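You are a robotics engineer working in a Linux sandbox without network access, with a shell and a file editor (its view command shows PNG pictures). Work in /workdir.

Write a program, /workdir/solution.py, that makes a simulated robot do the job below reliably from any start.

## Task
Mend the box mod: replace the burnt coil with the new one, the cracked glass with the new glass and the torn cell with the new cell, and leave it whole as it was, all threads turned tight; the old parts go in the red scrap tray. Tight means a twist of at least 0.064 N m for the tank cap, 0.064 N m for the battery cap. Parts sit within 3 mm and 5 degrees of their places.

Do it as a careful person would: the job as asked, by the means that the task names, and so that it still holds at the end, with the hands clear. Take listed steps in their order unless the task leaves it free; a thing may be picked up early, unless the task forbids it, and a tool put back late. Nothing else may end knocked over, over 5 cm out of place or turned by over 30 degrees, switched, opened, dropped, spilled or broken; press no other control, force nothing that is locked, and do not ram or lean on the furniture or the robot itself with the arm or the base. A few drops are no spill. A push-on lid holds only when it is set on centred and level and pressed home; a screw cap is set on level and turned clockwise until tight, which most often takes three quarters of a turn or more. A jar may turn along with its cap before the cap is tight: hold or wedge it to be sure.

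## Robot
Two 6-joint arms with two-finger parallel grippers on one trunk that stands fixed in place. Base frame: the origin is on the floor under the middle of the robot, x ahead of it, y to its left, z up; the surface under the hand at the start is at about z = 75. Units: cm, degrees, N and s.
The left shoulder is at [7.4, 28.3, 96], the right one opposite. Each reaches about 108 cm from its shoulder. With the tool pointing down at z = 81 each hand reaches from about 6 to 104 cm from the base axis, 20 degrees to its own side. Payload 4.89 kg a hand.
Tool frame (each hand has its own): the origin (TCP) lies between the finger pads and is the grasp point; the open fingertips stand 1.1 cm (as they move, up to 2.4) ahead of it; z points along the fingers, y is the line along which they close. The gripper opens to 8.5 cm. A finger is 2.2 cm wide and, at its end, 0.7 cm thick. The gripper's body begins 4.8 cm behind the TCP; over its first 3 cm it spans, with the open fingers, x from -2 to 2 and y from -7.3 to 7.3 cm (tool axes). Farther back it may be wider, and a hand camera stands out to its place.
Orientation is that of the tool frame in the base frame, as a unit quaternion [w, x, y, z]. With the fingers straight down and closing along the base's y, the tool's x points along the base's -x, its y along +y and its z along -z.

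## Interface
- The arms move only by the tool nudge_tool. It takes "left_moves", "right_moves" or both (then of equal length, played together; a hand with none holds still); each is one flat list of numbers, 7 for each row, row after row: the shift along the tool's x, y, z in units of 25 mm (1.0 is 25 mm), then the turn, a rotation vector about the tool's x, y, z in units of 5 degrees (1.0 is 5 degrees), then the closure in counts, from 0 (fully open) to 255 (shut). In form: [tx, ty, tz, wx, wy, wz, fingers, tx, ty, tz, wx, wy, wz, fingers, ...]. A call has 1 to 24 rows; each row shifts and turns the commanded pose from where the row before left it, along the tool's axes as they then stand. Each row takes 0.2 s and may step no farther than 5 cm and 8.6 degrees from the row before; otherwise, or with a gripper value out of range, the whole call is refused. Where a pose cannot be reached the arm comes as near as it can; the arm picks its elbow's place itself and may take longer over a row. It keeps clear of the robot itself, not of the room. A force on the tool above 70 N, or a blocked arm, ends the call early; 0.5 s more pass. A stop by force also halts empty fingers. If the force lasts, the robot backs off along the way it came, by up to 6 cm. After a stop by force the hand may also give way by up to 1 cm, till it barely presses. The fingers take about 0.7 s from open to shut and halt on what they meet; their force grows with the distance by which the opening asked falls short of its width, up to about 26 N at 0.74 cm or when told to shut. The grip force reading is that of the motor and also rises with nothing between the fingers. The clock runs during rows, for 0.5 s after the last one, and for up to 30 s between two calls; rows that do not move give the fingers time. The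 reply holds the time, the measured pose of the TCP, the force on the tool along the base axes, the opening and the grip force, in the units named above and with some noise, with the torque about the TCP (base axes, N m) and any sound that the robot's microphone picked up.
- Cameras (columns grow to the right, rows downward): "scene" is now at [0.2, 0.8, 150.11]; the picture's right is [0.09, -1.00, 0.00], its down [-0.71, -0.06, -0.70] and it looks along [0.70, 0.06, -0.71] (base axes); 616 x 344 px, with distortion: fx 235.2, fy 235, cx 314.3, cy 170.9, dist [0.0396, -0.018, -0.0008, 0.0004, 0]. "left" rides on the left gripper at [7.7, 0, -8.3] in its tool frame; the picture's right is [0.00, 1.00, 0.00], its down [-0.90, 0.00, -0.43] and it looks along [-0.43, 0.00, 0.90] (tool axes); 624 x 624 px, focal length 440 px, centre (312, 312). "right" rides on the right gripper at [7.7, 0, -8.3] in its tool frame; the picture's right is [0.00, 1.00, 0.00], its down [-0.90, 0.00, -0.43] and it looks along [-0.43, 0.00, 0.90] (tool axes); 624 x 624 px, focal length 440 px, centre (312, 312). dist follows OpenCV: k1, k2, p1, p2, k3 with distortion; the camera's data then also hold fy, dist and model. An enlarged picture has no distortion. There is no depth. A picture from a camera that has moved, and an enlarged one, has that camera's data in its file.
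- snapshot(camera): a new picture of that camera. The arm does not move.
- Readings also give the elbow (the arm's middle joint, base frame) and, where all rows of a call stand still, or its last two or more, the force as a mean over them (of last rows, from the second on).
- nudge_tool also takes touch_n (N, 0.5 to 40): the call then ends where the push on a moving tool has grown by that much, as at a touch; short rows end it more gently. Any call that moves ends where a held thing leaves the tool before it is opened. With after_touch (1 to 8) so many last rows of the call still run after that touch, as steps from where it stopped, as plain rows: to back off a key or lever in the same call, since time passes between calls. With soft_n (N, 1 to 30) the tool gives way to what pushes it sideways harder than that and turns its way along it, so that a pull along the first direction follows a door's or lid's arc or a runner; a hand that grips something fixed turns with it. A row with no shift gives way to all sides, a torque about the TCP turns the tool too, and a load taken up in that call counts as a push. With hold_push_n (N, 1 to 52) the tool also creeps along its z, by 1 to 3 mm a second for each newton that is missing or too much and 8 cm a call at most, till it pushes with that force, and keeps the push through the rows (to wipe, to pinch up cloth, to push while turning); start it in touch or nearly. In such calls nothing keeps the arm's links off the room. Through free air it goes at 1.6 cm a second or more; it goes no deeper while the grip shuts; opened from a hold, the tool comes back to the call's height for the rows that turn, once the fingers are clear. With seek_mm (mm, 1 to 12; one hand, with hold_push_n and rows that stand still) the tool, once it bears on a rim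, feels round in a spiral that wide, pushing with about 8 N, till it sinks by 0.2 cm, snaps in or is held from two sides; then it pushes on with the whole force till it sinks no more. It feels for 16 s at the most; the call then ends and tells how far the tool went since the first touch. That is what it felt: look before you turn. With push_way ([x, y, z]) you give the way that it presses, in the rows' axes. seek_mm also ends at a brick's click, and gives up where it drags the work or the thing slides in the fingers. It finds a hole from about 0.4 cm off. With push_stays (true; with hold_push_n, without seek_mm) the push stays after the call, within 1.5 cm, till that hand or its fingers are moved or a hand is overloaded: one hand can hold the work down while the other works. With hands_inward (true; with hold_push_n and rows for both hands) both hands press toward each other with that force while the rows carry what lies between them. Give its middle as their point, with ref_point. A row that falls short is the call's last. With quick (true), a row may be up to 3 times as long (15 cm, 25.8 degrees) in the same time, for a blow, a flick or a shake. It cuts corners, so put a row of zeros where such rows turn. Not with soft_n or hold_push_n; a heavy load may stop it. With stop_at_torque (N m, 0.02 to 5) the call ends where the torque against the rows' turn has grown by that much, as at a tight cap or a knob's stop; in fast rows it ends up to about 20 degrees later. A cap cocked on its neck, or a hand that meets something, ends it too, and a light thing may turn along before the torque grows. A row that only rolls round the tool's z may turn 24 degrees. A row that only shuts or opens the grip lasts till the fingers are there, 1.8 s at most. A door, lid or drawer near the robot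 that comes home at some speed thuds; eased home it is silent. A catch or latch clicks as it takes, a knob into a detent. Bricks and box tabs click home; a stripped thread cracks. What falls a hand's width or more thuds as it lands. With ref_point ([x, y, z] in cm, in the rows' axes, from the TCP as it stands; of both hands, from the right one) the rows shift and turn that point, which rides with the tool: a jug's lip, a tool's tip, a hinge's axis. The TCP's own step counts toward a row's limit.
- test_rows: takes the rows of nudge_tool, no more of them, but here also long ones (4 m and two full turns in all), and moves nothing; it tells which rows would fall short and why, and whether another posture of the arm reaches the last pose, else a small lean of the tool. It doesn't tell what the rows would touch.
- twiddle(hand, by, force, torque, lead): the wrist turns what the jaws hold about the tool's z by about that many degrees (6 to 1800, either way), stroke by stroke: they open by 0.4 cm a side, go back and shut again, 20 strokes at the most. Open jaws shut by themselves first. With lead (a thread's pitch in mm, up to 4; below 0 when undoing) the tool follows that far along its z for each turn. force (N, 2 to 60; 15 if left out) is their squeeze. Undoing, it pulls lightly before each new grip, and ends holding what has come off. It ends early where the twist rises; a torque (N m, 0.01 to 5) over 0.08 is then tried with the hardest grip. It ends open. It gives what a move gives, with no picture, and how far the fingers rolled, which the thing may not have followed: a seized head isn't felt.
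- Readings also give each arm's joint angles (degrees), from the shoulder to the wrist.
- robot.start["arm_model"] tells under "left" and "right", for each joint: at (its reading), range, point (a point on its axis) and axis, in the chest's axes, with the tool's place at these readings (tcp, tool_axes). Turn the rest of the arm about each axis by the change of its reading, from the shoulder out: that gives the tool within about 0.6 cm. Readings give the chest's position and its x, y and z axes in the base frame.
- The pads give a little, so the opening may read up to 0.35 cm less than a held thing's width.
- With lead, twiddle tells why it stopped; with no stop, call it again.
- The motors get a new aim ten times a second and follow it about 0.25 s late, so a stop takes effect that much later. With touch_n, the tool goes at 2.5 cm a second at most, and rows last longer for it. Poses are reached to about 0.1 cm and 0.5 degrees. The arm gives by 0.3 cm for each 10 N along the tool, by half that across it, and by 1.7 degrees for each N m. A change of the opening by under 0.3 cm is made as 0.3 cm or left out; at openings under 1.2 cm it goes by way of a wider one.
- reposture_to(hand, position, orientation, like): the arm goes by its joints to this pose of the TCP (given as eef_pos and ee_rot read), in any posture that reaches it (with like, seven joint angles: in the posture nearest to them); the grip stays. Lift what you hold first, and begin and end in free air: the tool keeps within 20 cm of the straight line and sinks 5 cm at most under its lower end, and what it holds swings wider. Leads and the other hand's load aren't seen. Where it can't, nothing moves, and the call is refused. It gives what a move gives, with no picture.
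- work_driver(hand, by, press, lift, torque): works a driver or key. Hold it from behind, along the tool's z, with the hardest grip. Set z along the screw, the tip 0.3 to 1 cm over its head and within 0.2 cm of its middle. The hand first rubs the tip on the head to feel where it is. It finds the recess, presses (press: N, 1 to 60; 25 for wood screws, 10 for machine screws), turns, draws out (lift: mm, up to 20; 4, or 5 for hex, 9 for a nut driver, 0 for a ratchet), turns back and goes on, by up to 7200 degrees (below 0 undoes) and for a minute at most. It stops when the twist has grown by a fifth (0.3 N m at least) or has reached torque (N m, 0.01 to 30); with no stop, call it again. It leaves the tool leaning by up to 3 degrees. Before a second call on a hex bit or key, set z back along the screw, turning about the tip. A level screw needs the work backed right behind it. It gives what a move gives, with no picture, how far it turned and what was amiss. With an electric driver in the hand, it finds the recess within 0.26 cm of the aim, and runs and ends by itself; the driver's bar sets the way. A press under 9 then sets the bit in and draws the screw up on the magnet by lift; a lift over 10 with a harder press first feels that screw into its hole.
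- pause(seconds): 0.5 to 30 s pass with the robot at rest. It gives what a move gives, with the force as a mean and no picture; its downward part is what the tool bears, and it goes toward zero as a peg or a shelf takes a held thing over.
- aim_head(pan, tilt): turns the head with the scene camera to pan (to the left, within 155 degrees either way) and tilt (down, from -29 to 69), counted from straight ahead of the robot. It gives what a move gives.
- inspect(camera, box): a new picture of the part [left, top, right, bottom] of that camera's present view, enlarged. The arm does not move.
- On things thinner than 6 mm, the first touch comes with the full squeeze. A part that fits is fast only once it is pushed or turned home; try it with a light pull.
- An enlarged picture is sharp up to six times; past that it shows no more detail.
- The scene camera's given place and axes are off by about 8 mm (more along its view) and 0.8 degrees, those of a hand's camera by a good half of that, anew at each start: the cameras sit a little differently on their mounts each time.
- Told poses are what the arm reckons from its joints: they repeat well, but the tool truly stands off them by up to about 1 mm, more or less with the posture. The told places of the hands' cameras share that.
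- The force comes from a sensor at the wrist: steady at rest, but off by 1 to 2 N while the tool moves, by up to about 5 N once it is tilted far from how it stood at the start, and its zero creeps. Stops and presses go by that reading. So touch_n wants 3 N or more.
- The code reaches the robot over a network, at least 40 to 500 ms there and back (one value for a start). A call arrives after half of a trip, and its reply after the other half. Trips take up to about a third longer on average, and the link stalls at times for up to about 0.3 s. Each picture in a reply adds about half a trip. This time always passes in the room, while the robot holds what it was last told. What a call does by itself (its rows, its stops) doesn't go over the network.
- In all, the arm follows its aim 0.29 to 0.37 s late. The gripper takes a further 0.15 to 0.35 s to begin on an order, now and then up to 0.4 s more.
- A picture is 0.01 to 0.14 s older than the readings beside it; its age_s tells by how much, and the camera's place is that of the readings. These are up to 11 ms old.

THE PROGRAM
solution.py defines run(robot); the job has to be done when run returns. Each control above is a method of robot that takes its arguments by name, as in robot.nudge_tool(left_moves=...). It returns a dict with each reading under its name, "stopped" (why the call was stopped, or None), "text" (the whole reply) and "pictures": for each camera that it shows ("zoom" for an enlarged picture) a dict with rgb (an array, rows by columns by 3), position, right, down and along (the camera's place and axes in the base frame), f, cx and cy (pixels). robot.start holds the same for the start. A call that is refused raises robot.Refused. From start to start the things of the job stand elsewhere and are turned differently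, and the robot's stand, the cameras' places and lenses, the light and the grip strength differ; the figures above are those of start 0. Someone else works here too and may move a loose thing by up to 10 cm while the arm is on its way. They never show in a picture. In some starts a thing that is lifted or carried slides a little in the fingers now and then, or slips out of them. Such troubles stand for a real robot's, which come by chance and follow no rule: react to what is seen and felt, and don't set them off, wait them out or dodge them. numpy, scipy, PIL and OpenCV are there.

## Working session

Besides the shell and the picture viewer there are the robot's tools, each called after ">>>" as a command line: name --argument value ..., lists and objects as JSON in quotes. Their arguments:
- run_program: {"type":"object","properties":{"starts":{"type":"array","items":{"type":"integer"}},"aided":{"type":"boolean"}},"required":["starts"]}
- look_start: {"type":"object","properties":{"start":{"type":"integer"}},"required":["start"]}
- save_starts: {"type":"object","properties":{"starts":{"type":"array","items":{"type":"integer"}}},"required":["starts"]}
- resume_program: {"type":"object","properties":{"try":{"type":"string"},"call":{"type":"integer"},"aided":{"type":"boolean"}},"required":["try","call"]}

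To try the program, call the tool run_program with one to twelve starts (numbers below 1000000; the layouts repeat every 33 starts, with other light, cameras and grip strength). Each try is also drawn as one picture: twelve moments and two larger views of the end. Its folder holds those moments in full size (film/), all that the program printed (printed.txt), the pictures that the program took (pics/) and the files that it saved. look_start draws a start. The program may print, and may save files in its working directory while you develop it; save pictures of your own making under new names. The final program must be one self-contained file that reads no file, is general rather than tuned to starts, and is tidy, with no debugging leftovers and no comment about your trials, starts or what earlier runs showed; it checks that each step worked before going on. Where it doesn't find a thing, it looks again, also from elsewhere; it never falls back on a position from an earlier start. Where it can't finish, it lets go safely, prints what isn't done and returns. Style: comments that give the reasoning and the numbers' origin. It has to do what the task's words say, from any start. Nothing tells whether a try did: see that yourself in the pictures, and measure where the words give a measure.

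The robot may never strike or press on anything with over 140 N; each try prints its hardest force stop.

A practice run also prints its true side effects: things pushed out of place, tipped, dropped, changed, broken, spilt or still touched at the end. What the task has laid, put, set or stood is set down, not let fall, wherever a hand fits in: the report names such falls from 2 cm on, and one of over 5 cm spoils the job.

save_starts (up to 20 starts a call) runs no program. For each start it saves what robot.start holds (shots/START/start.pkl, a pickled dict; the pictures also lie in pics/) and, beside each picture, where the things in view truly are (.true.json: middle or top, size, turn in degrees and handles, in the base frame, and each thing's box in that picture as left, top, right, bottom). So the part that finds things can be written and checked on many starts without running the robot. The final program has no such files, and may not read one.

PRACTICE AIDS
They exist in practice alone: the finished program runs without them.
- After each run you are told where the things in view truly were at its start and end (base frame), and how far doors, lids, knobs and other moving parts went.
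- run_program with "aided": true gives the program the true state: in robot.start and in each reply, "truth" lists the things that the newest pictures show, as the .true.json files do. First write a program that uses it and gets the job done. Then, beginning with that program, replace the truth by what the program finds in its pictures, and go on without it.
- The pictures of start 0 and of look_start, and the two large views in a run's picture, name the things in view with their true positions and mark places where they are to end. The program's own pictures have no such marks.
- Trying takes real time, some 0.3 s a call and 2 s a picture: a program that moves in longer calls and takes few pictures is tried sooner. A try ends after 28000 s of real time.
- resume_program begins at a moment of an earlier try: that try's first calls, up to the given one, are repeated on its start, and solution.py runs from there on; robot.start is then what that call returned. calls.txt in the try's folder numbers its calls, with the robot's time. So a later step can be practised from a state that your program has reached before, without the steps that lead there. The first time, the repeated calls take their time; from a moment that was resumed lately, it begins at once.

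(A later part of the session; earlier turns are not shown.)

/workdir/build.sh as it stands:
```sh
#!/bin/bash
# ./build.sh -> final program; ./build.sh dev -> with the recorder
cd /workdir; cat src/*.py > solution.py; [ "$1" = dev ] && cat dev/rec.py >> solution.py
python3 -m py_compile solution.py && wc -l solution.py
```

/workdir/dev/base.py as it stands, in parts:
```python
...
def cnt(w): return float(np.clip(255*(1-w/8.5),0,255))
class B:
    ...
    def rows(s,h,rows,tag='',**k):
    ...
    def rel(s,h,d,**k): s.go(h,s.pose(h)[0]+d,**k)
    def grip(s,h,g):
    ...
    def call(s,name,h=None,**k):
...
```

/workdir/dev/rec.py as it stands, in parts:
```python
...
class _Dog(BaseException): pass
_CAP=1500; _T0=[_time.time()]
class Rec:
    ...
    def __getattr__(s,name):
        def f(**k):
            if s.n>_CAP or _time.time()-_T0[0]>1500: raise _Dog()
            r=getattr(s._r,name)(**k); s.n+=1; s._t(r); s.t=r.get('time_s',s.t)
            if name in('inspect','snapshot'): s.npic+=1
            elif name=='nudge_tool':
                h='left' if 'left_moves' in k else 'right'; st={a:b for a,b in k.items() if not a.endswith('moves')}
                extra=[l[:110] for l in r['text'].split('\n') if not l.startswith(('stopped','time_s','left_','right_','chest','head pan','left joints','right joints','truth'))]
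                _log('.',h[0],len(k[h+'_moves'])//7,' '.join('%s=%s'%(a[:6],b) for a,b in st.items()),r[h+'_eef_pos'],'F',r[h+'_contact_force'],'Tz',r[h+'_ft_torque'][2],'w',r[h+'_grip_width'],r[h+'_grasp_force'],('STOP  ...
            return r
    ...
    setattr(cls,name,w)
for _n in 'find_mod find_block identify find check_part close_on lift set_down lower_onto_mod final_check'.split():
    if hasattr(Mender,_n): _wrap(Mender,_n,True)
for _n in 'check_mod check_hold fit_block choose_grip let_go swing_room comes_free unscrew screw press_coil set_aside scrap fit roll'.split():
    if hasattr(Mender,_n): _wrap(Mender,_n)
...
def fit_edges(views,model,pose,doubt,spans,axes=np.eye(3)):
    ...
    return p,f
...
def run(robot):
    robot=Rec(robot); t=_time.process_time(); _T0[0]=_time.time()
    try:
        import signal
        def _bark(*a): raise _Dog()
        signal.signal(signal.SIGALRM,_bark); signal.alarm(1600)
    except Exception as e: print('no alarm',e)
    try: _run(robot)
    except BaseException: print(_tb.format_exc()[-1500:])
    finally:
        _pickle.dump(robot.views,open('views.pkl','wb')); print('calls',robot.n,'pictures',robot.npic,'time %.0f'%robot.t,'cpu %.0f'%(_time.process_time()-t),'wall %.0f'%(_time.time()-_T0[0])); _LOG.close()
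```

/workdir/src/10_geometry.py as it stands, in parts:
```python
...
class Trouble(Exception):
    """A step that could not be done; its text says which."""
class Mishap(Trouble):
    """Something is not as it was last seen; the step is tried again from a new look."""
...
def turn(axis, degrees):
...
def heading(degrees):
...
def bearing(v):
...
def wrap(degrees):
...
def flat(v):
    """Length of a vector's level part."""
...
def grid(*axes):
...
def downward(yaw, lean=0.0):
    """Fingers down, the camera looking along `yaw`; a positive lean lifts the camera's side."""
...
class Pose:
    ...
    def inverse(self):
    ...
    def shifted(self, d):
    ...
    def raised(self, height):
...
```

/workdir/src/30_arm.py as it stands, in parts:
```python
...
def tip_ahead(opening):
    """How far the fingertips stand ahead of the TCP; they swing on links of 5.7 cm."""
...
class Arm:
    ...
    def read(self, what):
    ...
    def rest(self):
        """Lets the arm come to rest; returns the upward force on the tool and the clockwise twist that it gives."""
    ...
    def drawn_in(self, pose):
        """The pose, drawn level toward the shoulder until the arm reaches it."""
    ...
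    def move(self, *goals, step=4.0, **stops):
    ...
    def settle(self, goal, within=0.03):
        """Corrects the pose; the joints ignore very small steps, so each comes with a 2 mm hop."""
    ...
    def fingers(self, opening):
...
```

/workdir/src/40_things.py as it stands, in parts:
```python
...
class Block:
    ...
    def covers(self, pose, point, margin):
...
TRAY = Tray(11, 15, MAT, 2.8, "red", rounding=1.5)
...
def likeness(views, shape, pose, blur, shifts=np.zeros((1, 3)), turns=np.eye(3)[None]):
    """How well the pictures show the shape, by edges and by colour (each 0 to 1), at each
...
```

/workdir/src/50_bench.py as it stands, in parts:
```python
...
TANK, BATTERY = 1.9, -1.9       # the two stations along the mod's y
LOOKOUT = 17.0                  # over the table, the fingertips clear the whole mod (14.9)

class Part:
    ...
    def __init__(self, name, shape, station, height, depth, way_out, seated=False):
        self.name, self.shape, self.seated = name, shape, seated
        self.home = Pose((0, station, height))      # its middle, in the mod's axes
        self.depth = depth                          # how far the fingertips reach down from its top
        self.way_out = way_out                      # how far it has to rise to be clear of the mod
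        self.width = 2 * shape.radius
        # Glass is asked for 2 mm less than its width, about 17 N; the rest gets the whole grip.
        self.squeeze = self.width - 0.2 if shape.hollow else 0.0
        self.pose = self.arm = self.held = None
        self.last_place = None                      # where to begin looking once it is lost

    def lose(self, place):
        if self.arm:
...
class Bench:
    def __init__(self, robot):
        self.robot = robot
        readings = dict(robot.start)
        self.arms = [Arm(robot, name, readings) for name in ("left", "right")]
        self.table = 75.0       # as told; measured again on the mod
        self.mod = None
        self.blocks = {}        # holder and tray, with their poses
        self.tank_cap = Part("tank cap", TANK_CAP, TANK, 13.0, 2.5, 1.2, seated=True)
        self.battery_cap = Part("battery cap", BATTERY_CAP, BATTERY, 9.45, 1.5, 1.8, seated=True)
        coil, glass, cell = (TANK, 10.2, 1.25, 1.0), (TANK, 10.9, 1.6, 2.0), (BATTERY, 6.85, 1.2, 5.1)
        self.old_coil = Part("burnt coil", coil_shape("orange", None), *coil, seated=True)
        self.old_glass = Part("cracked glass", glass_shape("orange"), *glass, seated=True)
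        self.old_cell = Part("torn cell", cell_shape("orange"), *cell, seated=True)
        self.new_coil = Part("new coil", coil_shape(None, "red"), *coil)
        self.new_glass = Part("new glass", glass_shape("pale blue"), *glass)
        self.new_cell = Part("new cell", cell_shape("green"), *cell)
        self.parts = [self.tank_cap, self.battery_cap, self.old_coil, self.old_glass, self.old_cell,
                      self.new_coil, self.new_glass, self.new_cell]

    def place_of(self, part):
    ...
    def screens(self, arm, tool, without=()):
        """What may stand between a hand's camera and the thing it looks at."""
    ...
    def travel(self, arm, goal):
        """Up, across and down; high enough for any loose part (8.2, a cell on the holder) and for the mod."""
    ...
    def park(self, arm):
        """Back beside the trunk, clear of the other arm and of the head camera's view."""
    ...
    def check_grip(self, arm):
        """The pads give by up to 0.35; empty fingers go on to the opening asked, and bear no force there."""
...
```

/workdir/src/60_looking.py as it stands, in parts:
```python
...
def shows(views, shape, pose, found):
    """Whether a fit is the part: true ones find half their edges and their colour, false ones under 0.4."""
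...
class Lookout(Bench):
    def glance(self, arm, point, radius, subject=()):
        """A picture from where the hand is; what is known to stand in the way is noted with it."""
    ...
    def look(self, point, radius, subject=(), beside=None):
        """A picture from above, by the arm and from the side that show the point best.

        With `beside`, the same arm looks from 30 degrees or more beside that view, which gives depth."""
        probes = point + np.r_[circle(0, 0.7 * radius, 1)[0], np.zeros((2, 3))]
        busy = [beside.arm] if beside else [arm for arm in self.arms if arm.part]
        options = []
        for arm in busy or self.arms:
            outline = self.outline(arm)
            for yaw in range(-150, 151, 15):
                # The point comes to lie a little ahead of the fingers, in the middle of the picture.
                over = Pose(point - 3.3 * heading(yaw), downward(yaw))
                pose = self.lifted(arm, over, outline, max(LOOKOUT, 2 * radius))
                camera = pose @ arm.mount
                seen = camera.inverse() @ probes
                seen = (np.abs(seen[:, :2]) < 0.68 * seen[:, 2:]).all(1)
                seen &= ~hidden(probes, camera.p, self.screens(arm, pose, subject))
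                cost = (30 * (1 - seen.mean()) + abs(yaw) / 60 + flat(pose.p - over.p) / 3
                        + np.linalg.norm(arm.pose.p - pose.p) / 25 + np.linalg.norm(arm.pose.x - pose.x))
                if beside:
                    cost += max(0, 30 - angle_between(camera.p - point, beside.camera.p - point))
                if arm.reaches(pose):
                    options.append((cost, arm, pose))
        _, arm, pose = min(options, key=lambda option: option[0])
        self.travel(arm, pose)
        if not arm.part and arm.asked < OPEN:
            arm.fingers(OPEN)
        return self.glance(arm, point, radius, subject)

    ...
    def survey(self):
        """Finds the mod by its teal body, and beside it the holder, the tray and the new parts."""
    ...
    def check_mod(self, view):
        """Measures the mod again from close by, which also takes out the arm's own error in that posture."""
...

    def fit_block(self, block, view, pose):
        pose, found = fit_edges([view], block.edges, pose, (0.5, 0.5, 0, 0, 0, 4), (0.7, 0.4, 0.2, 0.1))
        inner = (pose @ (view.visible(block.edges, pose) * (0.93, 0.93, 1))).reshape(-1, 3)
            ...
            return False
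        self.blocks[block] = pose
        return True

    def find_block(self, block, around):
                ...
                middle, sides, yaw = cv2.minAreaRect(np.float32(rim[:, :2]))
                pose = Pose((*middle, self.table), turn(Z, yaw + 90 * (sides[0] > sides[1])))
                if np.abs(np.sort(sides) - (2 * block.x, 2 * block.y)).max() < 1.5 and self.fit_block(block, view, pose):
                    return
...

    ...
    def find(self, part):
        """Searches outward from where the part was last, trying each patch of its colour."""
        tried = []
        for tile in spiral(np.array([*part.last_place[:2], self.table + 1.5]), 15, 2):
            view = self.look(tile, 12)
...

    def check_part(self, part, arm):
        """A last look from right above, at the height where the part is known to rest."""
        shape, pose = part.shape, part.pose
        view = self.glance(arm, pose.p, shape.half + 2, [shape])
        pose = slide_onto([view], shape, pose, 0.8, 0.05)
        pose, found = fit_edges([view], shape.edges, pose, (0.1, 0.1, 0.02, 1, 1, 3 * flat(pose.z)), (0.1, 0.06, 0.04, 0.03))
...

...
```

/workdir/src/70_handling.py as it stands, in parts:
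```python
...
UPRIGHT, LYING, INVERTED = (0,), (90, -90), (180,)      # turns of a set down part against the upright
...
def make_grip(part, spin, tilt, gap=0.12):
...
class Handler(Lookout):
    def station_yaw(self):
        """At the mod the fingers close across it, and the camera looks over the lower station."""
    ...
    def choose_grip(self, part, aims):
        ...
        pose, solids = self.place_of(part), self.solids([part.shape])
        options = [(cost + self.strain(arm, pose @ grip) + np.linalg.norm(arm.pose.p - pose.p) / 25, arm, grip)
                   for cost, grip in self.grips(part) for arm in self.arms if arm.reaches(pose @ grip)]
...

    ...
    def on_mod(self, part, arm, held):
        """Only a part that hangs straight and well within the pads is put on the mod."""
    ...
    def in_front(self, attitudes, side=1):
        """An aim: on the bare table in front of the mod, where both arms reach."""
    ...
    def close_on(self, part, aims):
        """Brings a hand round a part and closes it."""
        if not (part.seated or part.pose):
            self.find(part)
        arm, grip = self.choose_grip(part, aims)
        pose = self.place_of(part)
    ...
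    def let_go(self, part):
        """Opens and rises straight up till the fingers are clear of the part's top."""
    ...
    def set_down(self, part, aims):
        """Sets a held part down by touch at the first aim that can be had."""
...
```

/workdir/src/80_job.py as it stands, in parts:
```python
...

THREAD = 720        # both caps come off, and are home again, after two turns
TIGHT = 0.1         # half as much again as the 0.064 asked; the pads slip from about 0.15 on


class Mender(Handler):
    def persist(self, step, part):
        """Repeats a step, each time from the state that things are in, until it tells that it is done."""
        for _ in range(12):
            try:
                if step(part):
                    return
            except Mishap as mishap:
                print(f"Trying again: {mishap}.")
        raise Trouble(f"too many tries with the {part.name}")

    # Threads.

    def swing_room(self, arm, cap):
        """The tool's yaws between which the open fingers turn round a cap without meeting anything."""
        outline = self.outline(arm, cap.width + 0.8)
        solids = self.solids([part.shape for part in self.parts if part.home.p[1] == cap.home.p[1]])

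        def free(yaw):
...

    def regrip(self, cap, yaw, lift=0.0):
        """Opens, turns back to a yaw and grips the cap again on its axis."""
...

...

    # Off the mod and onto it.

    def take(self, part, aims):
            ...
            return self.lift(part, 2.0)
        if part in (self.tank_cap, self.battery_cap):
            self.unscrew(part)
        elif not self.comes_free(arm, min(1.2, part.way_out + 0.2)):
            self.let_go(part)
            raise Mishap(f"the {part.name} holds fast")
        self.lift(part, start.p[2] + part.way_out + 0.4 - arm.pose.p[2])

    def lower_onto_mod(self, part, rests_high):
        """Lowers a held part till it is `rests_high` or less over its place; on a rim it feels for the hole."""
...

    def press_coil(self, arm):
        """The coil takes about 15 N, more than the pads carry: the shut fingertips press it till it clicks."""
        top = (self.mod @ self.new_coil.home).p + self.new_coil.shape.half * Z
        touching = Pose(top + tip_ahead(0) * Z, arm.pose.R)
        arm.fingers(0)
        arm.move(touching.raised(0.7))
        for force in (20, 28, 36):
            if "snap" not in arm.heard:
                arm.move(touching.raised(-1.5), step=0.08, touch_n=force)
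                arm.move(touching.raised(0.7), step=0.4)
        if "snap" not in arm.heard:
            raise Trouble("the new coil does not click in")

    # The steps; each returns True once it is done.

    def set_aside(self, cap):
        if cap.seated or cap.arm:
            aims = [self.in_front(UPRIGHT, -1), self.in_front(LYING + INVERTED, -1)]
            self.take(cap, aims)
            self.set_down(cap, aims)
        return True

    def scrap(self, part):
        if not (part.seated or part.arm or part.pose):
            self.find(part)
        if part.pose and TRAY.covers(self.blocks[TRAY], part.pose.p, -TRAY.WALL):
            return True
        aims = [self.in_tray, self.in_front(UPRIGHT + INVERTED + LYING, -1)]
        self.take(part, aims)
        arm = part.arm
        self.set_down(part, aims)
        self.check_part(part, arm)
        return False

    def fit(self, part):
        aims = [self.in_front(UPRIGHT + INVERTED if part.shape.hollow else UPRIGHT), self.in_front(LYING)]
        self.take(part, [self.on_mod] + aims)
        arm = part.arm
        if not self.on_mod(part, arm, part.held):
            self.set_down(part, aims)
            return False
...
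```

```bash
cd /workdir; grep -h "turn \(6[0-9][0-9]\|7[0-9][0-9]\|8\)" runs/01[2-5]_start0/printed.txt | cut -c1-200 | tail -30; cat dev/e9.py | cut -c1-250; tail -20 runs/015_start0/printed.txt | cut -c1-220
```

```text
turn 612 r t 981.7 [74.85, 4.65, 90.06] rv [  0.    0.3 114.1] F [-0.8, -1.9, -0.1] T [0.1, -0.12, 0.0] w 2.48 gf 25.7  []
turn 630 r t 983.5 [74.81, 4.64, 90.05] rv [ 0.   0.  95.8] F [-0.5, -2.2, 0.1] T [-0.02, 0.23, 0.0] w 2.48 gf 25.9  []
turn 648 r t 985.4 [74.83, 4.63, 90.05] rv [ 0.   0.1 77.9] F [0.0, -1.3, -0.4] T [0.13, 0.07, 0.01] w 2.48 gf 25.8  []
turn 666 r t 987.3 [74.84, 4.62, 90.05] rv [ 0.1  0.1 59.7] F [-0.8, -0.9, -0.3] T [0.1, 0.25, 0.02] w 2.48 gf 25.8  []
turn 684 r t 989.2 [74.82, 4.61, 90.04] rv [ 0.2 -0.2 41.9] F [-1.1, -0.2, -0.1] T [0.1, 0.14, 0.02] w 2.48 gf 25.5  []
turn 702 r t 991.1 [74.84, 4.64, 90.04] rv [ 0.3 -0.1 24. ] F [-0.1, -0.7, 0.4] T [0.14, 0.03, 0.01] w 2.48 gf 25.3  []
turn 720 r t 993.0 [74.81, 4.67, 90.04] rv [ 0.1 -0.2  6.1] F [0.6, -0.6, 0.9] T [0.12, 0.13, 0.09] w 2.48 gf 26.2  []
def run(robot):
    b=B(robot); R='right'; L='left'
    b.watch=('burnt','box mod')
    b.g[R]=255
    for j in range(10):
        b.rows(R,[0,0,-0.01,0,0,0,255]*6+[0,0,0,0,0,0,255]*3,'pull')
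        b.snap(L)
       burnt coil [74.8, 4.7, 85.7] [1.2, 1.2, 2.6] -90.0 0 [84.4, 87.0]
       box mod [74.8, 2.8, 80.5] [6.8, 3.0, 8.8] -90.0 0 [76.1, 84.9]
pull r t 176.6 [74.84, 4.68, 88.19] rv [-0.1 -0.5 89.7] F [0.1, -0.5, 0.3] T [0.09, 0.0, -0.02] w 1.18 gf 25.7  []
       burnt coil [74.9, 4.7, 85.8] [1.2, 1.2, 2.6] -90.0 0 [84.5, 87.1]
       box mod [74.8, 2.8, 80.5] [6.8, 3.0, 8.8] -90.0 0 [76.1, 84.9]
pull r t 179.7 [74.82, 4.67, 88.42] rv [-0.1 -0.5 89.7] F [0.3, 0.1, 0.0] T [-0.01, 0.03, -0.02] w 1.18 gf 25.7  []
       burnt coil [74.9, 4.7, 86.0] [1.2, 1.2, 2.6] -90.0 0 [84.7, 87.3]
       box mod [74.8, 2.8, 80.5] [6.8, 3.0, 8.8] -90.0 0 [76.1, 84.9]
pull r t 182.7 [74.85, 4.66, 88.51] rv [-0.1 -0.5 89.7] F [0.1, -0.1, 0.0] T [0.03, 0.01, -0.02] w 1.18 gf 26.2  []
       burnt coil [74.9, 4.7, 86.1] [1.2, 1.2, 2.6] -90.0 0 [84.8, 87.4]
       box mod [74.8, 2.8, 80.5] [6.8, 3.0, 8.8] -90.0 0 [76.1, 84.9]
pull r t 185.7 [74.85, 4.66, 88.61] rv [-0.1 -0.5 89.7] F [0.1, 0.6, 0.4] T [-0.09, 0.0, -0.03] w 1.18 gf 26.3  []
       burnt coil [74.9, 4.7, 86.2] [1.2, 1.2, 2.6] -90.0 0 [84.9, 87.5]
       box mod [74.8, 2.8, 80.5] [6.8, 3.0, 8.8] -90.0 0 [76.1, 84.9]
pull r t 188.8 [74.85, 4.65, 88.69] rv [-0.1 -0.5 89.7] F [0.0, 0.0, -0.1] T [0.0, 0.0, -0.01] w 1.18 gf 25.7  []
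       burnt coil [74.9, 4.7, 86.3] [1.2, 1.2, 2.6] -90.0 0 [85.0, 87.6]
       box mod [74.8, 2.8, 80.5] [6.8, 3.0, 8.8] -90.0 0 [76.1, 84.9]
pull r t 191.8 [74.84, 4.66, 88.79] rv [-0.1 -0.5 89.7] F [0.1, 0.1, -0.5] T [0.0, 0.01, -0.02] w 1.18 gf 25.9  []
       burnt coil [74.9, 4.7, 86.4] [1.2, 1.2, 2.6] -90.0 0 [85.1, 87.7]
       box mod [74.8, 2.8, 80.5] [6.8, 3.0, 8.8] -90.0 0 [76.1, 84.9]
```

```bash
cd /workdir; nproc; free -g | head -2; for d in runs/020_* runs/021_*; do echo $d $(stat -c %y $d/printed.txt | cut -c12-19) $(ls -tr $d/pics | head -1 | xargs -I{} stat -c %y $d/pics/{} | cut -c12-19) $(tail -1 $d/printed.txt | cut -c1-80); done; ls runs/023_start0
```

```text
2
               total        used        free      shared  buff/cache   available
Mem:               3           0           3           0           0           3
runs/020_start10 23:50:06 00:00:00 0.9491610527038574
runs/020_start2 23:50:23 00:00:00 0.9663986563682556
runs/020_start3 23:50:05 00:00:00 0.9906340837478638
runs/020_start33 23:50:24 00:00:00 0.9992592930793762
runs/020_start4 23:50:21 00:00:00 0.9841558337211609
runs/020_start5 23:50:38 00:00:00 0.9923421740531921
runs/020_start6 23:50:23 00:00:00 0.9988651871681213
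runs/020_start7 23:50:07 00:00:00 0.9881085157394409
runs/020_start8 23:50:39 00:00:00 0.9775953888893127
runs/020_start9 23:50:05 00:00:00 0.9961584210395813
runs/021_start11 23:51:31 00:00:00 0.9996687769889832
runs/021_start12 23:51:32 00:00:00 0.9570527672767639
runs/021_start13 23:51:50 00:00:00 0.9874515533447266
runs/021_start14 23:51:51 00:00:00 0.9999509453773499
runs/021_start15 23:51:31 00:00:00 0.9954261779785156
runs/021_start16 23:51:31 00:00:00 0.9992100596427917
runs/021_start17 23:51:51 00:00:00 0.9861112236976624
runs/021_start18 23:52:06 00:00:00 0.9877999424934387
runs/021_start19 23:51:51 00:00:00 0.9963110685348511
calls.txt
film
film.png
log.txt
pics
printed.txt
solution.py
views.pkl
```

```bash
cd /workdir; cat > dev/e10.py <<'EOF'
def run(robot):
    b=B(robot); L='left'; b.g[L]=255
    r=b.rows(L,[0,0,0,0,0,130/19/5,255]*19,'roll',hold_push_n=3,stop_at_torque=0.1); print(r['stopped'])
    b.call('pause',L,seconds=0.6)
    for j in range(5):
        b.rows(L,[0,0,0,0,0,1.5/5,255]*2+[0,0,0,0,0,0,255]*2,'fwd')
    b.call('pause',L,seconds=0.6); b.call('pause',L,seconds=3)
    b.grip(L,cnt(3.3)); b.grip(L,255)
    for j in range(10):
        b.rows(L,[0,0,0,0,0,-1.5/5,255]+[0,0,0,0,0,0,255]*2,'back')
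    for j in range(8):
        b.rows(L,[0,0,0,0,0,1.5/5,255]*2+[0,0,0,0,0,0,255]*2,'fwd')
    b.grip(L,cnt(3.3)); b.rel(L,np.array([0,0,6]))
EOF
cat dev/base.py dev/e10.py > solution.py
```

```text
(no output)
```

>>> resume_program --try "023_start0" --call 286 --aided true

```text
start 0: the program ran to its end; ended at 588 s after 34 calls; force stops 0; side effects: none; picture: runs/024_start0/film.png
truly, at the start (base frame, cm): new glass middle [80.0, 26.9, 76.7], turned -86.0 degrees; new cell middle [72.1, 13.6, 78.5], turned 78.0 degrees; new coil middle [69.0, 21.4, 75.6], turned -19.0 degrees; tank cap middle [74.8, 4.7, 88.0], turned -90.0 degrees; battery cap middle [74.8, 0.9, 84.5], turned -90.0 degrees; cracked glass middle [74.8, 4.7, 85.9], turned -90.0 degrees; scrap tray top [76.2, -14.7, 75.7], turned -99.0 degrees; red scrap tray middle [76.2, -14.7, 76.5], turned -99.0 degrees; box mod middle [74.8, 2.8, 80.5], turned -90.0 degrees; service cradle middle [74.8, 2.8, 77.0], turned -90.0 degrees; new parts holder middle [74.8, 22.0, 76.3], turned -90.0 degrees; puff tester's pump knob middle [87.1, -44.0, 78.2], slid to -0.0 (shut 0.0, open 7.8); 12 V socket switch middle [96.4, 46.2, 80.7], turned to -12.0 degrees (shut -12.0, open 12.0)
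truly, at the end (base frame, cm): new glass middle [74.8, 4.7, 85.9], turned 4.0 degrees; new cell middle [72.1, 13.6, 78.5], turned 78.0 degrees; new coil middle [74.8, 4.7, 85.2], turned 58.0 degrees; tank cap middle [74.8, 4.7, 88.0], turned -85.0 degrees; battery cap middle [74.8, 0.9, 84.5], turned -90.0 degrees; cracked glass middle [76.7, -11.0, 77.1], turned -119.0 degrees; scrap tray top [76.2, -14.7, 75.7], turned -99.0 degrees; box mod middle [74.8, 2.8, 80.5], turned -90.0 degrees; service cradle middle [74.8, 2.8, 77.0], turned -90.0 degrees; new parts holder middle [74.8, 22.0, 76.3], turned -90.0 degrees; red scrap tray middle [76.2, -14.7, 76.5], turned -99.0 degrees; assembled e-cigarette's battery middle [97.6, 2.1, 75.8], turned 178.0 degrees; USB plug middle [97.4, 14.3, 75.8], turned -123.0 degrees; charging lead middle [95.0, 20.2, 75.5]; bare white battery middle [101.4, 0.7, 75.8], turned 176.0 degrees; mains adapter middle [99.3, 18.4, 76.5], turned -124.0 degrees
truly, parts that move: puff tester's pump knob slides from 0 (shut) to 78 (open) mm: -0 at the start, -0 to -0 on the way, -0 at the end; 12 V socket switch turns from -12 (shut) to 12 (open) degrees: -12 at the start, -12 to -12 on the way, -12 at the end; blister cover turns from 0 (shut) to 120 (open) degrees: -0 at the start, -0 to -0 on the way, -0 at the end; kit box right flap turns from 0 (shut) to 100 (open) degrees: 14 at the start, 14 to 14 on the way, 14 at the end
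 F [-0.6, 0.0, 0.2] T [-0.02, -0.07, 0.0] w 2.52 gf 26.2  []
back l t 557.4 [74.82, 4.62, 89.93] rv [ 0.2  0.4 69. ] F [-2.3, 0.0, 0.8] T [-0.01, 0.05, -0.13] w 2.52 gf 25.6  []
back l t 559.0 [74.83, 4.62, 89.93] rv [ 0.2  0.4 70.3] F [-0.6, -0.1, -0.1] T [-0.01, -0.01, -0.11] w 2.52 gf 25.4  []
back l t 560.4 [74.82, 4.62, 89.93] rv [ 0.2  0.5 71.8] F [-0.7, 0.3, 0.2] T [-0.04, -0.05, -0.11] w 2.52 gf 26.1  []
back l t 561.9 [74.81, 4.62, 89.93] rv [ 0.1  0.4 73.4] F [-0.4, 0.2, 0.2] T [-0.03, -0.01, -0.1] w 2.52 gf 26.3  []
back l t 563.4 [74.8, 4.62, 89.93] rv [ 0.1  0.4 74.9] F [-0.6, 0.1, 0.1] T [-0.01, -0.02, -0.12] w 2.52 gf 25.9  []
back l t 564.8 [74.82, 4.62, 89.93] rv [ 0.2  0.5 76.4] F [-0.5, 0.1, 0.0] T [-0.02, -0.01, -0.11] w 2.52 gf 25.2  []
back l t 566.3 [74.81, 4.62, 89.93] rv [ 0.1  0.4 77.8] F [-0.4, 0.3, 0.1] T [-0.03, -0.01, -0.1] w 2.52 gf 25.7  []
back l t 567.8 [74.8, 4.62, 89.93] rv [ 0.1  0.4 79.4] F [-0.3, 0.0, -0.3] T [-0.01, 0.01, -0.11] w 2.52 gf 25.6  []
back l t 569.2 [74.83, 4.62, 89.93] rv [ 0.2  0.5 80.9] F [-0.9, 0.1, -0.1] T [-0.02, 0.02, -0.05] w 2.52 gf 25.4  []
back l t 570.7 [74.82, 4.62, 89.93] rv [ 0.1  0.5 82.5] F [-0.5, 0.1, -0.1] T [-0.01, -0.02, -0.08] w 2.52 gf 25.6  []
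fwd l t 572.4 [74.83, 4.63, 89.93] rv [ 0.1  0.4 79.8] F [-0.6, 0.3, -0.4] T [-0.01, -0.02, 0.06] w 2.52 gf 25.7  []
fwd l t 574.0 [74.82, 4.63, 89.93] rv [ 0.1  0.4 77. ] F [-0.8, 0.2, -0.1] T [0.0, -0.04, 0.1] w 2.52 gf 26.3  []
fwd l t 575.7 [74.81, 4.64, 89.93] rv [ 0.   0.2 73.7] F [-0.6, 0.1, -0.1] T [-0.02, -0.06, 0.11] w 2.52 gf 25.9  []
fwd l t 577.4 [74.81, 4.64, 89.92] rv [ 0.   0.2 70.8] F [-0.4, 0.1, 0.2] T [-0.02, -0.03, 0.1] w 2.52 gf 25.7  []
fwd l t 579.0 [74.8, 4.64, 89.92] rv [ 0.   0.2 67.8] F [-0.6, 0.0, 0.0] T [0.0, -0.07, 0.13] w 2.52 gf 25.8  []
fwd l t 580.7 [74.84, 4.64, 89.93] rv [ 0.   0.4 64.7] F [-1.0, -0.2, 0.1] T [0.04, 0.0, 0.12] w 2.48 gf 26.1  []
fwd l t 582.4 [74.81, 4.64, 89.92] rv [ 0.1  0.2 62. ] F [-1.1, 0.1, 0.2] T [-0.02, -0.07, 0.18] w 2.48 gf 25.4  []
fwd l t 584.0 [74.8, 4.64, 89.92] rv [ 0.1  0.2 59. ] F [-0.3, -0.1, -0.1] T [0.01, 0.0, 0.25] w 2.48 gf 26.4  []
grip l t 585.5 [74.9, 4.66, 89.91] rv [ 0.1  0.2 58.6] F [-0.1, 0.0, -0.3] T [-0.02, 0.01, 0.0] w 3.37 gf 0.0  []
grip l t 586.8 [74.9, 4.66, 89.91] rv [ 0.1  0.2 58.6] F [0.0, -0.2, 0.0] T [0.0, 0.02, 0.0] w 3.37 gf 0.0  []
go l t 588.1 [74.89, 4.65, 95.92] rv [ 0.   0.2 58.6] F [-0.4, 0.1, -0.3] T [-0.03, -0.05, -0.01] w 3.37 gf 0.0  []
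```

```bash
cd /workdir; head -16 runs/024_start0/printed.txt | cut -c1-330
```

```text
roll l t 535.7 [74.84, 4.64, 89.92] rv [ 0.3  0.5 82.1] F [-0.7, -0.2, 0.5] T [-0.06, -0.07, -0.11] w 2.52 gf 25.4 stopped in row 10 (left hand): the torque grew by the amount asked; the commanded pose is  []
stopped in row 10 (left hand): the torque grew by the amount asked; the commanded pose is now the measured one
pause l t 537.0 [74.84, 4.64, 89.92] rv [ 0.3  0.5 82.3] F [-0.8, -0.2, 0.0] T [-0.06, -0.04, -0.08] w 2.52 gf 26.2  []
fwd l t 538.7 [74.83, 4.63, 89.92] rv [ 0.1  0.4 79.9] F [-1.0, -0.2, 0.2] T [0.04, -0.08, 0.12] w 2.52 gf 26.1  []
fwd l t 540.4 [74.82, 4.63, 89.92] rv [ 0.1  0.4 76.8] F [-0.9, -0.1, -0.3] T [0.01, -0.07, 0.11] w 2.52 gf 25.8  []
fwd l t 542.0 [74.81, 4.63, 89.92] rv [ 0.1  0.4 74.2] F [-0.8, 0.0, -0.3] T [-0.02, -0.06, 0.24] w 2.52 gf 25.9  []
fwd l t 543.7 [74.81, 4.63, 89.92] rv [ 0.1  0.2 71. ] F [-0.3, 0.0, -0.1] T [0.0, -0.03, 0.18] w 2.52 gf 25.9  []
fwd l t 545.4 [74.81, 4.63, 89.92] rv [ 0.   0.2 68.2] F [-0.5, 0.1, -0.1] T [-0.02, -0.04, 0.17] w 2.52 gf 25.5  []
pause l t 546.7 [74.81, 4.63, 89.92] rv [ 0.   0.2 68.1] F [-0.6, 0.1, 0.0] T [-0.03, -0.08, 0.16] w 2.52 gf 25.6  []
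pause l t 550.5 [74.81, 4.63, 89.92] rv [ 0.   0.2 68.1] F [-0.5, 0.2, 0.1] T [-0.04, -0.07, 0.12] w 2.52 gf 25.8  []
grip l t 551.9 [74.81, 4.63, 89.92] rv [ 0.   0.2 67.6] F [-0.4, 0.2, 0.1] T [-0.05, -0.05, 0.0] w 3.29 gf 0.0  []
grip l t 553.2 [74.81, 4.63, 89.92] rv [ 0.   0.2 67.6] F [-0.5, 0.2, 0.0] T [-0.04, -0.06, 0.0] w 3.29 gf 0.1  []
grip l t 554.6 [74.8, 4.63, 89.92] rv [ 0.   0.2 67.6] F [-0.4, 0.1, 0.1] T [-0.04, -0.04, 0.01] w 2.52 gf 26.0  []
grip l t 555.9 [74.8, 4.63, 89.92] rv [ 0.   0.2 67.6] F [-0.6, 0.0, 0.2] T [-0.02, -0.07, 0.0] w 2.52 gf 26.2  []
back l t 557.4 [74.82, 4.62, 89.93] rv [ 0.2  0.4 69. ] F [-2.3, 0.0, 0.8] T [-0.01, 0.05, -0.13] w 2.52 gf 25.6  []
back l t 559.0 [74.83, 4.62, 89.93] rv [ 0.2  0.4 70.3] F [-0.6, -0.1, -0.1] T [-0.01, -0.01, -0.11] w 2.52 gf 25.4  []
```

```bash
cd /workdir
python3 - <<'EOF'
import re
def sub(path, old, new, count=1):
    s=open(path).read(); assert s.count(old)>=1, (path, old); open(path,'w').write(s.replace(old,new,count))
p='src/50_bench.py'
sub(p,'''        self.last_place = None                      # where to begin looking once it is lost
''','''        self.last_place = None                      # where to begin looking once it is lost
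        self.undone = 0                             # of a cap: degrees turned back from tight
''')
sub(p,'''        self.parts = [self.tank_cap, self.battery_cap, self.old_coil, self.old_glass, self.old_cell,
                      self.new_coil, self.new_glass, self.new_cell]
''','''        self.caps = [self.tank_cap, self.battery_cap]
        self.parts = self.caps + [self.old_coil, self.old_glass, self.old_cell,
                                  self.new_coil, self.new_glass, self.new_cell]

    def check_time(self):
        if self.arms[0].readings["time_s"] > PATIENCE:
            raise Trouble("the job takes too long")
''')
sub(p,'''LOOKOUT = 17.0 ''','''PATIENCE = 3600                 # s; three times what the job takes
LOOKOUT = 17.0 ''')
p='src/60_looking.py'
sub(p,'''        probes = point + np.r_''','''        self.check_time()
        probes = point + np.r_''')
sub(p,'''    def fit_block(self, block, view, pose):''','''    def fit_block(self, block, view, pose):''')
sub(p,'''        self.blocks[block] = pose
        return True
''','''        for part in self.parts:
            if block in self.blocks and part.pose and block.covers(self.blocks[block], part.pose.p, 0):
                if flat(pose.p - self.blocks[block].p) > 0.6:
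                    part.pose = pose @ self.blocks[block].inverse() @ part.pose
        self.blocks[block] = pose
        return True
''')
sub(p,'''                pose = Pose((*middle, self.table), turn(Z, yaw + 90 * (sides[0] > sides[1])))
''','''                yaw += 90 * (sides[0] > sides[1])
                if block in self.blocks and self.blocks[block].x @ heading(yaw) < 0:
                    yaw += 180
                pose = Pose((*middle, self.table), turn(Z, yaw))
''')
sub(p,'''        tried = []
        for tile in''','''        if flat(part.last_place - self.mod @ part.home.p) < 3 and self.height_on_mod(part) < 0.5:
            part.seated = True
            return
        tried = []
        for tile in''')
sub(p,'''    def check_part(self, part, arm):
        """A last look from right above, at the height where the part is known to rest."""
        shape, pose = part.shape, part.pose
        view = self.glance(arm, pose.p, shape.half + 2, [shape])
''','''    def height_on_mod(self, part, arm=None):
        """How far a part stands over its place on the mod; endless if it doesn't show there."""
        shape, top = part.shape, self.mod @ part.home.p + part.shape.half * Z
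        view = self.glance(arm, top, 4) if arm else self.look(top, 5)
        self.check_mod(view)
        view.screens = self.screens(view.arm, view.tool, [shape])
        pose, shifts = self.mod @ part.home, grid([0], [0], np.arange(-0.2, 0.9, 0.04))
        pose = pose.shifted(shifts[np.argmax(sum(likeness([view], shape, pose, 0.03, shifts)))])
        pose, found = fit_edges([view], shape.edges, pose, (0.02, 0.02, 0.05, 0, 0, 0), (0.06, 0.04, 0.03))
        return pose.p[2] - (self.mod @ part.home.p)[2] if shows([view], shape, pose, found) else np.inf

    def check_part(self, part, arm=None):
        """A look from above, at the height where the part is known to rest."""
        shape, pose = part.shape, part.pose
        subject = pose.p, shape.half + 2, [shape]
        view = self.glance(arm, *subject) if arm else self.look(*subject)
''')
p='src/70_handling.py'
sub(p,'''        if not (part.seated or part.pose):
            self.find(part)
        arm, grip''','''        arm, grip''')
s=open('src/80_job.py').read()
a=s.index('THREAD = 720'); b=s.index('    # Threads.')
s=s[:a]+'''THREAD = 720        # both caps come off, and are home again, after two turns
TIGHT = 0.085       # a third more than the 0.064 asked; the last 15 degrees of a thread take 0.11


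class Mender(Handler):
    def persist(self, step, part):
        """Repeats a step, each time from the state that things are in, until it tells that it is done."""
        for _ in range(12):
            self.check_time()
            try:
                for arm in self.arms:
                    if arm.part and arm.part.seated:
                        self.let_go(arm.part)
                if not (part.seated or part.arm or part.pose):
                    self.find(part)
                if step(part):
                    return
            except Mishap as mishap:
                print(f"Trying again: {mishap}.")
        raise Trouble(f"too many tries with the {part.name}")

'''+s[b:]
a=s.index('    def regrip('); b=s.index('    # Off the mod and onto it.')
s=s[:a]+'''    def regrip(self, cap, yaw):
        """Opens, turns back to a yaw and grips the cap again on its axis; the thread lifts it by 0.2 in all."""
        arm = cap.arm
        home = self.mod @ cap.home @ make_grip(cap, 0, 0)
        pose = Pose(home.p + 0.2 * np.clip(cap.undone / THREAD, 0, 1) * Z, downward(yaw))
        arm.fingers(cap.width + 0.8)
        arm.move(pose)
        arm.settle(pose, 0.1)
        arm.fingers(0)
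        self.check_grip(arm)

    def roll(self, cap, degrees, step, **stops):
        """Turns a cap clockwise with the hand; tells whether that was stopped."""
        arm, count = cap.arm, int(np.ceil(abs(degrees) / step))
        before = bearing(arm.pose.y)
        stopped = arm.rows([[0, 0, 0, 0, 0, degrees / count]] * count, **stops)
        cap.undone -= wrap(before - bearing(arm.pose.y))
        return stopped

    def comes_free(self, arm, rise):
        """Pulls a little.  If the mod (2.5 N) comes along, it is set back in its cradle."""
        start = arm.pose
        arm.move(start.raised(rise), step=0.15, touch_n=15)
        if arm.rest()[0] - self.unloaded > -1.3:
            return True
        arm.move(start, step=0.15, touch_n=8)
        return False

    def unscrew(self, cap):
        low, high = self.swing_room(cap.arm, cap)
        for _ in range(int(2 * THREAD / (high - low))):
            self.regrip(cap, low)
            self.roll(cap, low - high, 15)
            if cap.undone > THREAD + 20 and self.comes_free(cap.arm, 0.5):
                cap.undone = THREAD
                return
        raise Trouble(f"the {cap.name} does not come off")

    def screw(self, cap):
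        """Runs a cap on under a light push, and tightens it where the twist rises."""
        low, high = self.swing_room(cap.arm, cap)
        for _ in range(int(2 * THREAD / (high - low))):
            self.regrip(cap, high)
            step = 7 if cap.undone < high - low + 60 else 15
            if self.roll(cap, high - low, step, hold_push_n=3, stop_at_torque=TIGHT) and self.tighten(cap, high):
                return
        raise Trouble(f"the {cap.name} does not get tight")

    def tighten(self, cap, yaw):
        """A stop by torque ends with a slight turn back, so the last degrees are plain short rolls."""
        self.regrip(cap, yaw)
        idle, twists = cap.arm.rest()[1], [0, 0, 0]
        for _ in range(8):
            self.roll(cap, 4, 2)
            twists.append(cap.arm.read("ft_torque")[2] - idle)
            # Twice the twist asked is the thread's end.
            if twists[-1] > 0.15 or np.mean(twists[-4:]) > TIGHT and min(twists[-4:]) > 0.07:
                print(f"The {cap.name} takes {twists[-1]:.2f} N m after {THREAD - cap.undone:.0f} degrees.")
                cap.undone = 0
                return True
        return False

'''+s[b:]
s=s.replace("if part in (self.tank_cap, self.battery_cap):\n            self.unscrew","if part in self.caps:\n            self.unscrew")
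s=s.replace('''            self.let_go(part)
            raise Mishap(f"the {part.name} holds fast")''','''            raise Mishap(f"the {part.name} holds fast")''')
a=s.index('    def press_coil(')
s=s[:a]+'''    def press_coil(self, arm):
        """The coil takes about 15 N, more than the pads carry: the shut fingertips press it till it clicks."""
        top = (self.mod @ self.new_coil.home).p + self.new_coil.shape.half * Z
        touching = Pose(top + tip_ahead(0) * Z, downward(self.station_yaw()))
        if flat(arm.pose.p - top) > 2:
            self.travel(arm, arm.drawn_in(touching.raised(3)))
        arm.fingers(0)
        arm.move(touching.raised(0.7))
        for force in (20, 28, 36):
            if "snap" not in arm.heard:
                arm.move(touching.raised(-1.5), step=0.08, touch_n=force)
                arm.move(touching.raised(0.7), step=0.4)
        arm.move(arm.drawn_in(touching.raised(2.5)))
        arm.fingers(4)
        if "snap" not in arm.heard:
            raise Trouble("the new coil does not click in")

    # The steps; each returns True once it is done.

    def set_aside(self, cap):
        if cap.seated or cap.arm:
            aims = [self.in_front(UPRIGHT, -1), self.in_front(LYING + INVERTED, -1)]
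            self.take(cap, aims)
            self.set_down(cap, aims)
        return True

    def scrapped(self, part):
        return part.pose and TRAY.covers(self.blocks[TRAY], part.pose.p, -TRAY.WALL)

    def scrap(self, part):
        if not self.scrapped(part):
            aims = [self.in_tray, self.in_front(UPRIGHT + INVERTED + LYING, -1)]
            self.take(part, aims)
            arm = part.arm
            self.set_down(part, aims)
            self.check_part(part, arm)
        return self.scrapped(part)

    def fit(self, part):
        if not part.seated:
            aims = [self.in_front(UPRIGHT + INVERTED if part.shape.hollow else UPRIGHT), self.in_front(LYING)]
            self.take(part, [self.on_mod] + aims)
            if not self.on_mod(part, part.arm, part.held):
                self.set_down(part, aims)
                return False
            part.arm.heard = ""
            self.lower_onto_mod(part, 0.25 if part in self.caps else 0.1 if part is self.new_coil else 0.0)
        else:
            self.close_on(part, [self.on_mod])
        arm = part.arm
        if part in self.caps:
            self.screw(part)
        self.let_go(part)
        if part is self.new_coil:
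            self.press_coil(arm)
        height = self.height_on_mod(part, arm)
        print(f"The {part.name} sits {height:.2f} cm over its place.")
        return True

    def check_tray(self, part):
        """A last look: tray or part may have been moved since."""
        if self.scrap(part):
            self.check_part(part)
            return True

    def steps(self):
        return [("take off the tank cap", self.set_aside, self.tank_cap),
                ("scrap the cracked glass", self.scrap, self.old_glass),
                ("scrap the burnt coil", self.scrap, self.old_coil),
                ("fit the new coil", self.fit, self.new_coil),
                ("fit the new glass", self.fit, self.new_glass),
                ("screw on the tank cap", self.fit, self.tank_cap),
                ("take off the battery cap", self.set_aside, self.battery_cap),
                ("scrap the torn cell", self.scrap, self.old_cell),
                ("fit the new cell", self.fit, self.new_cell),
                ("screw on the battery cap", self.fit, self.battery_cap),
                ("check the cracked glass in the tray", self.check_tray, self.old_glass),
                ("check the burnt coil in the tray", self.check_tray, self.old_coil),
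                ("check the torn cell in the tray", self.check_tray, self.old_cell)]

    def withdraw(self):
        """Frees the hands, setting down what they hold, and takes them clear of the work."""
        for arm in sorted(self.arms, key=lambda arm: not arm.part):
            try:
                if arm.part and arm.part.seated:
                    self.let_go(arm.part)
                elif arm.part:
                    self.set_down(arm.part, [self.in_front(UPRIGHT + INVERTED + LYING)])
                self.park(arm)
            except (Trouble, self.robot.Refused) as trouble:
                print(f"The {arm.name} hand stays where it is: {trouble}.")


def run(robot):
    mender = Mender(robot)
    steps = mender.steps()
    try:
        mender.survey()
        while steps:
            mender.persist(*steps[0][1:])
            steps.pop(0)
        print("The mod is mended.")
    except (Trouble, robot.Refused) as trouble:
        print(f"Stopped: {trouble}. Not done: {', '.join(step[0] for step in steps)}.")
    mender.withdraw()
'''
open('src/80_job.py','w').write(s)
sub('dev/rec.py',"lower_onto_mod final_check","lower_onto_mod height_on_mod")
sub('dev/rec.py',"scrap fit roll'","scrap fit tighten check_tray'")
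sub('dev/rec.py',"_CAP=1500","_CAP=1800")
sub('dev/rec.py',"_T0[0]>1500","_T0[0]>2000")
sub('dev/rec.py',"alarm(1600)","alarm(2100)")
EOF
./build.sh dev
```

```text
1631 solution.py
```

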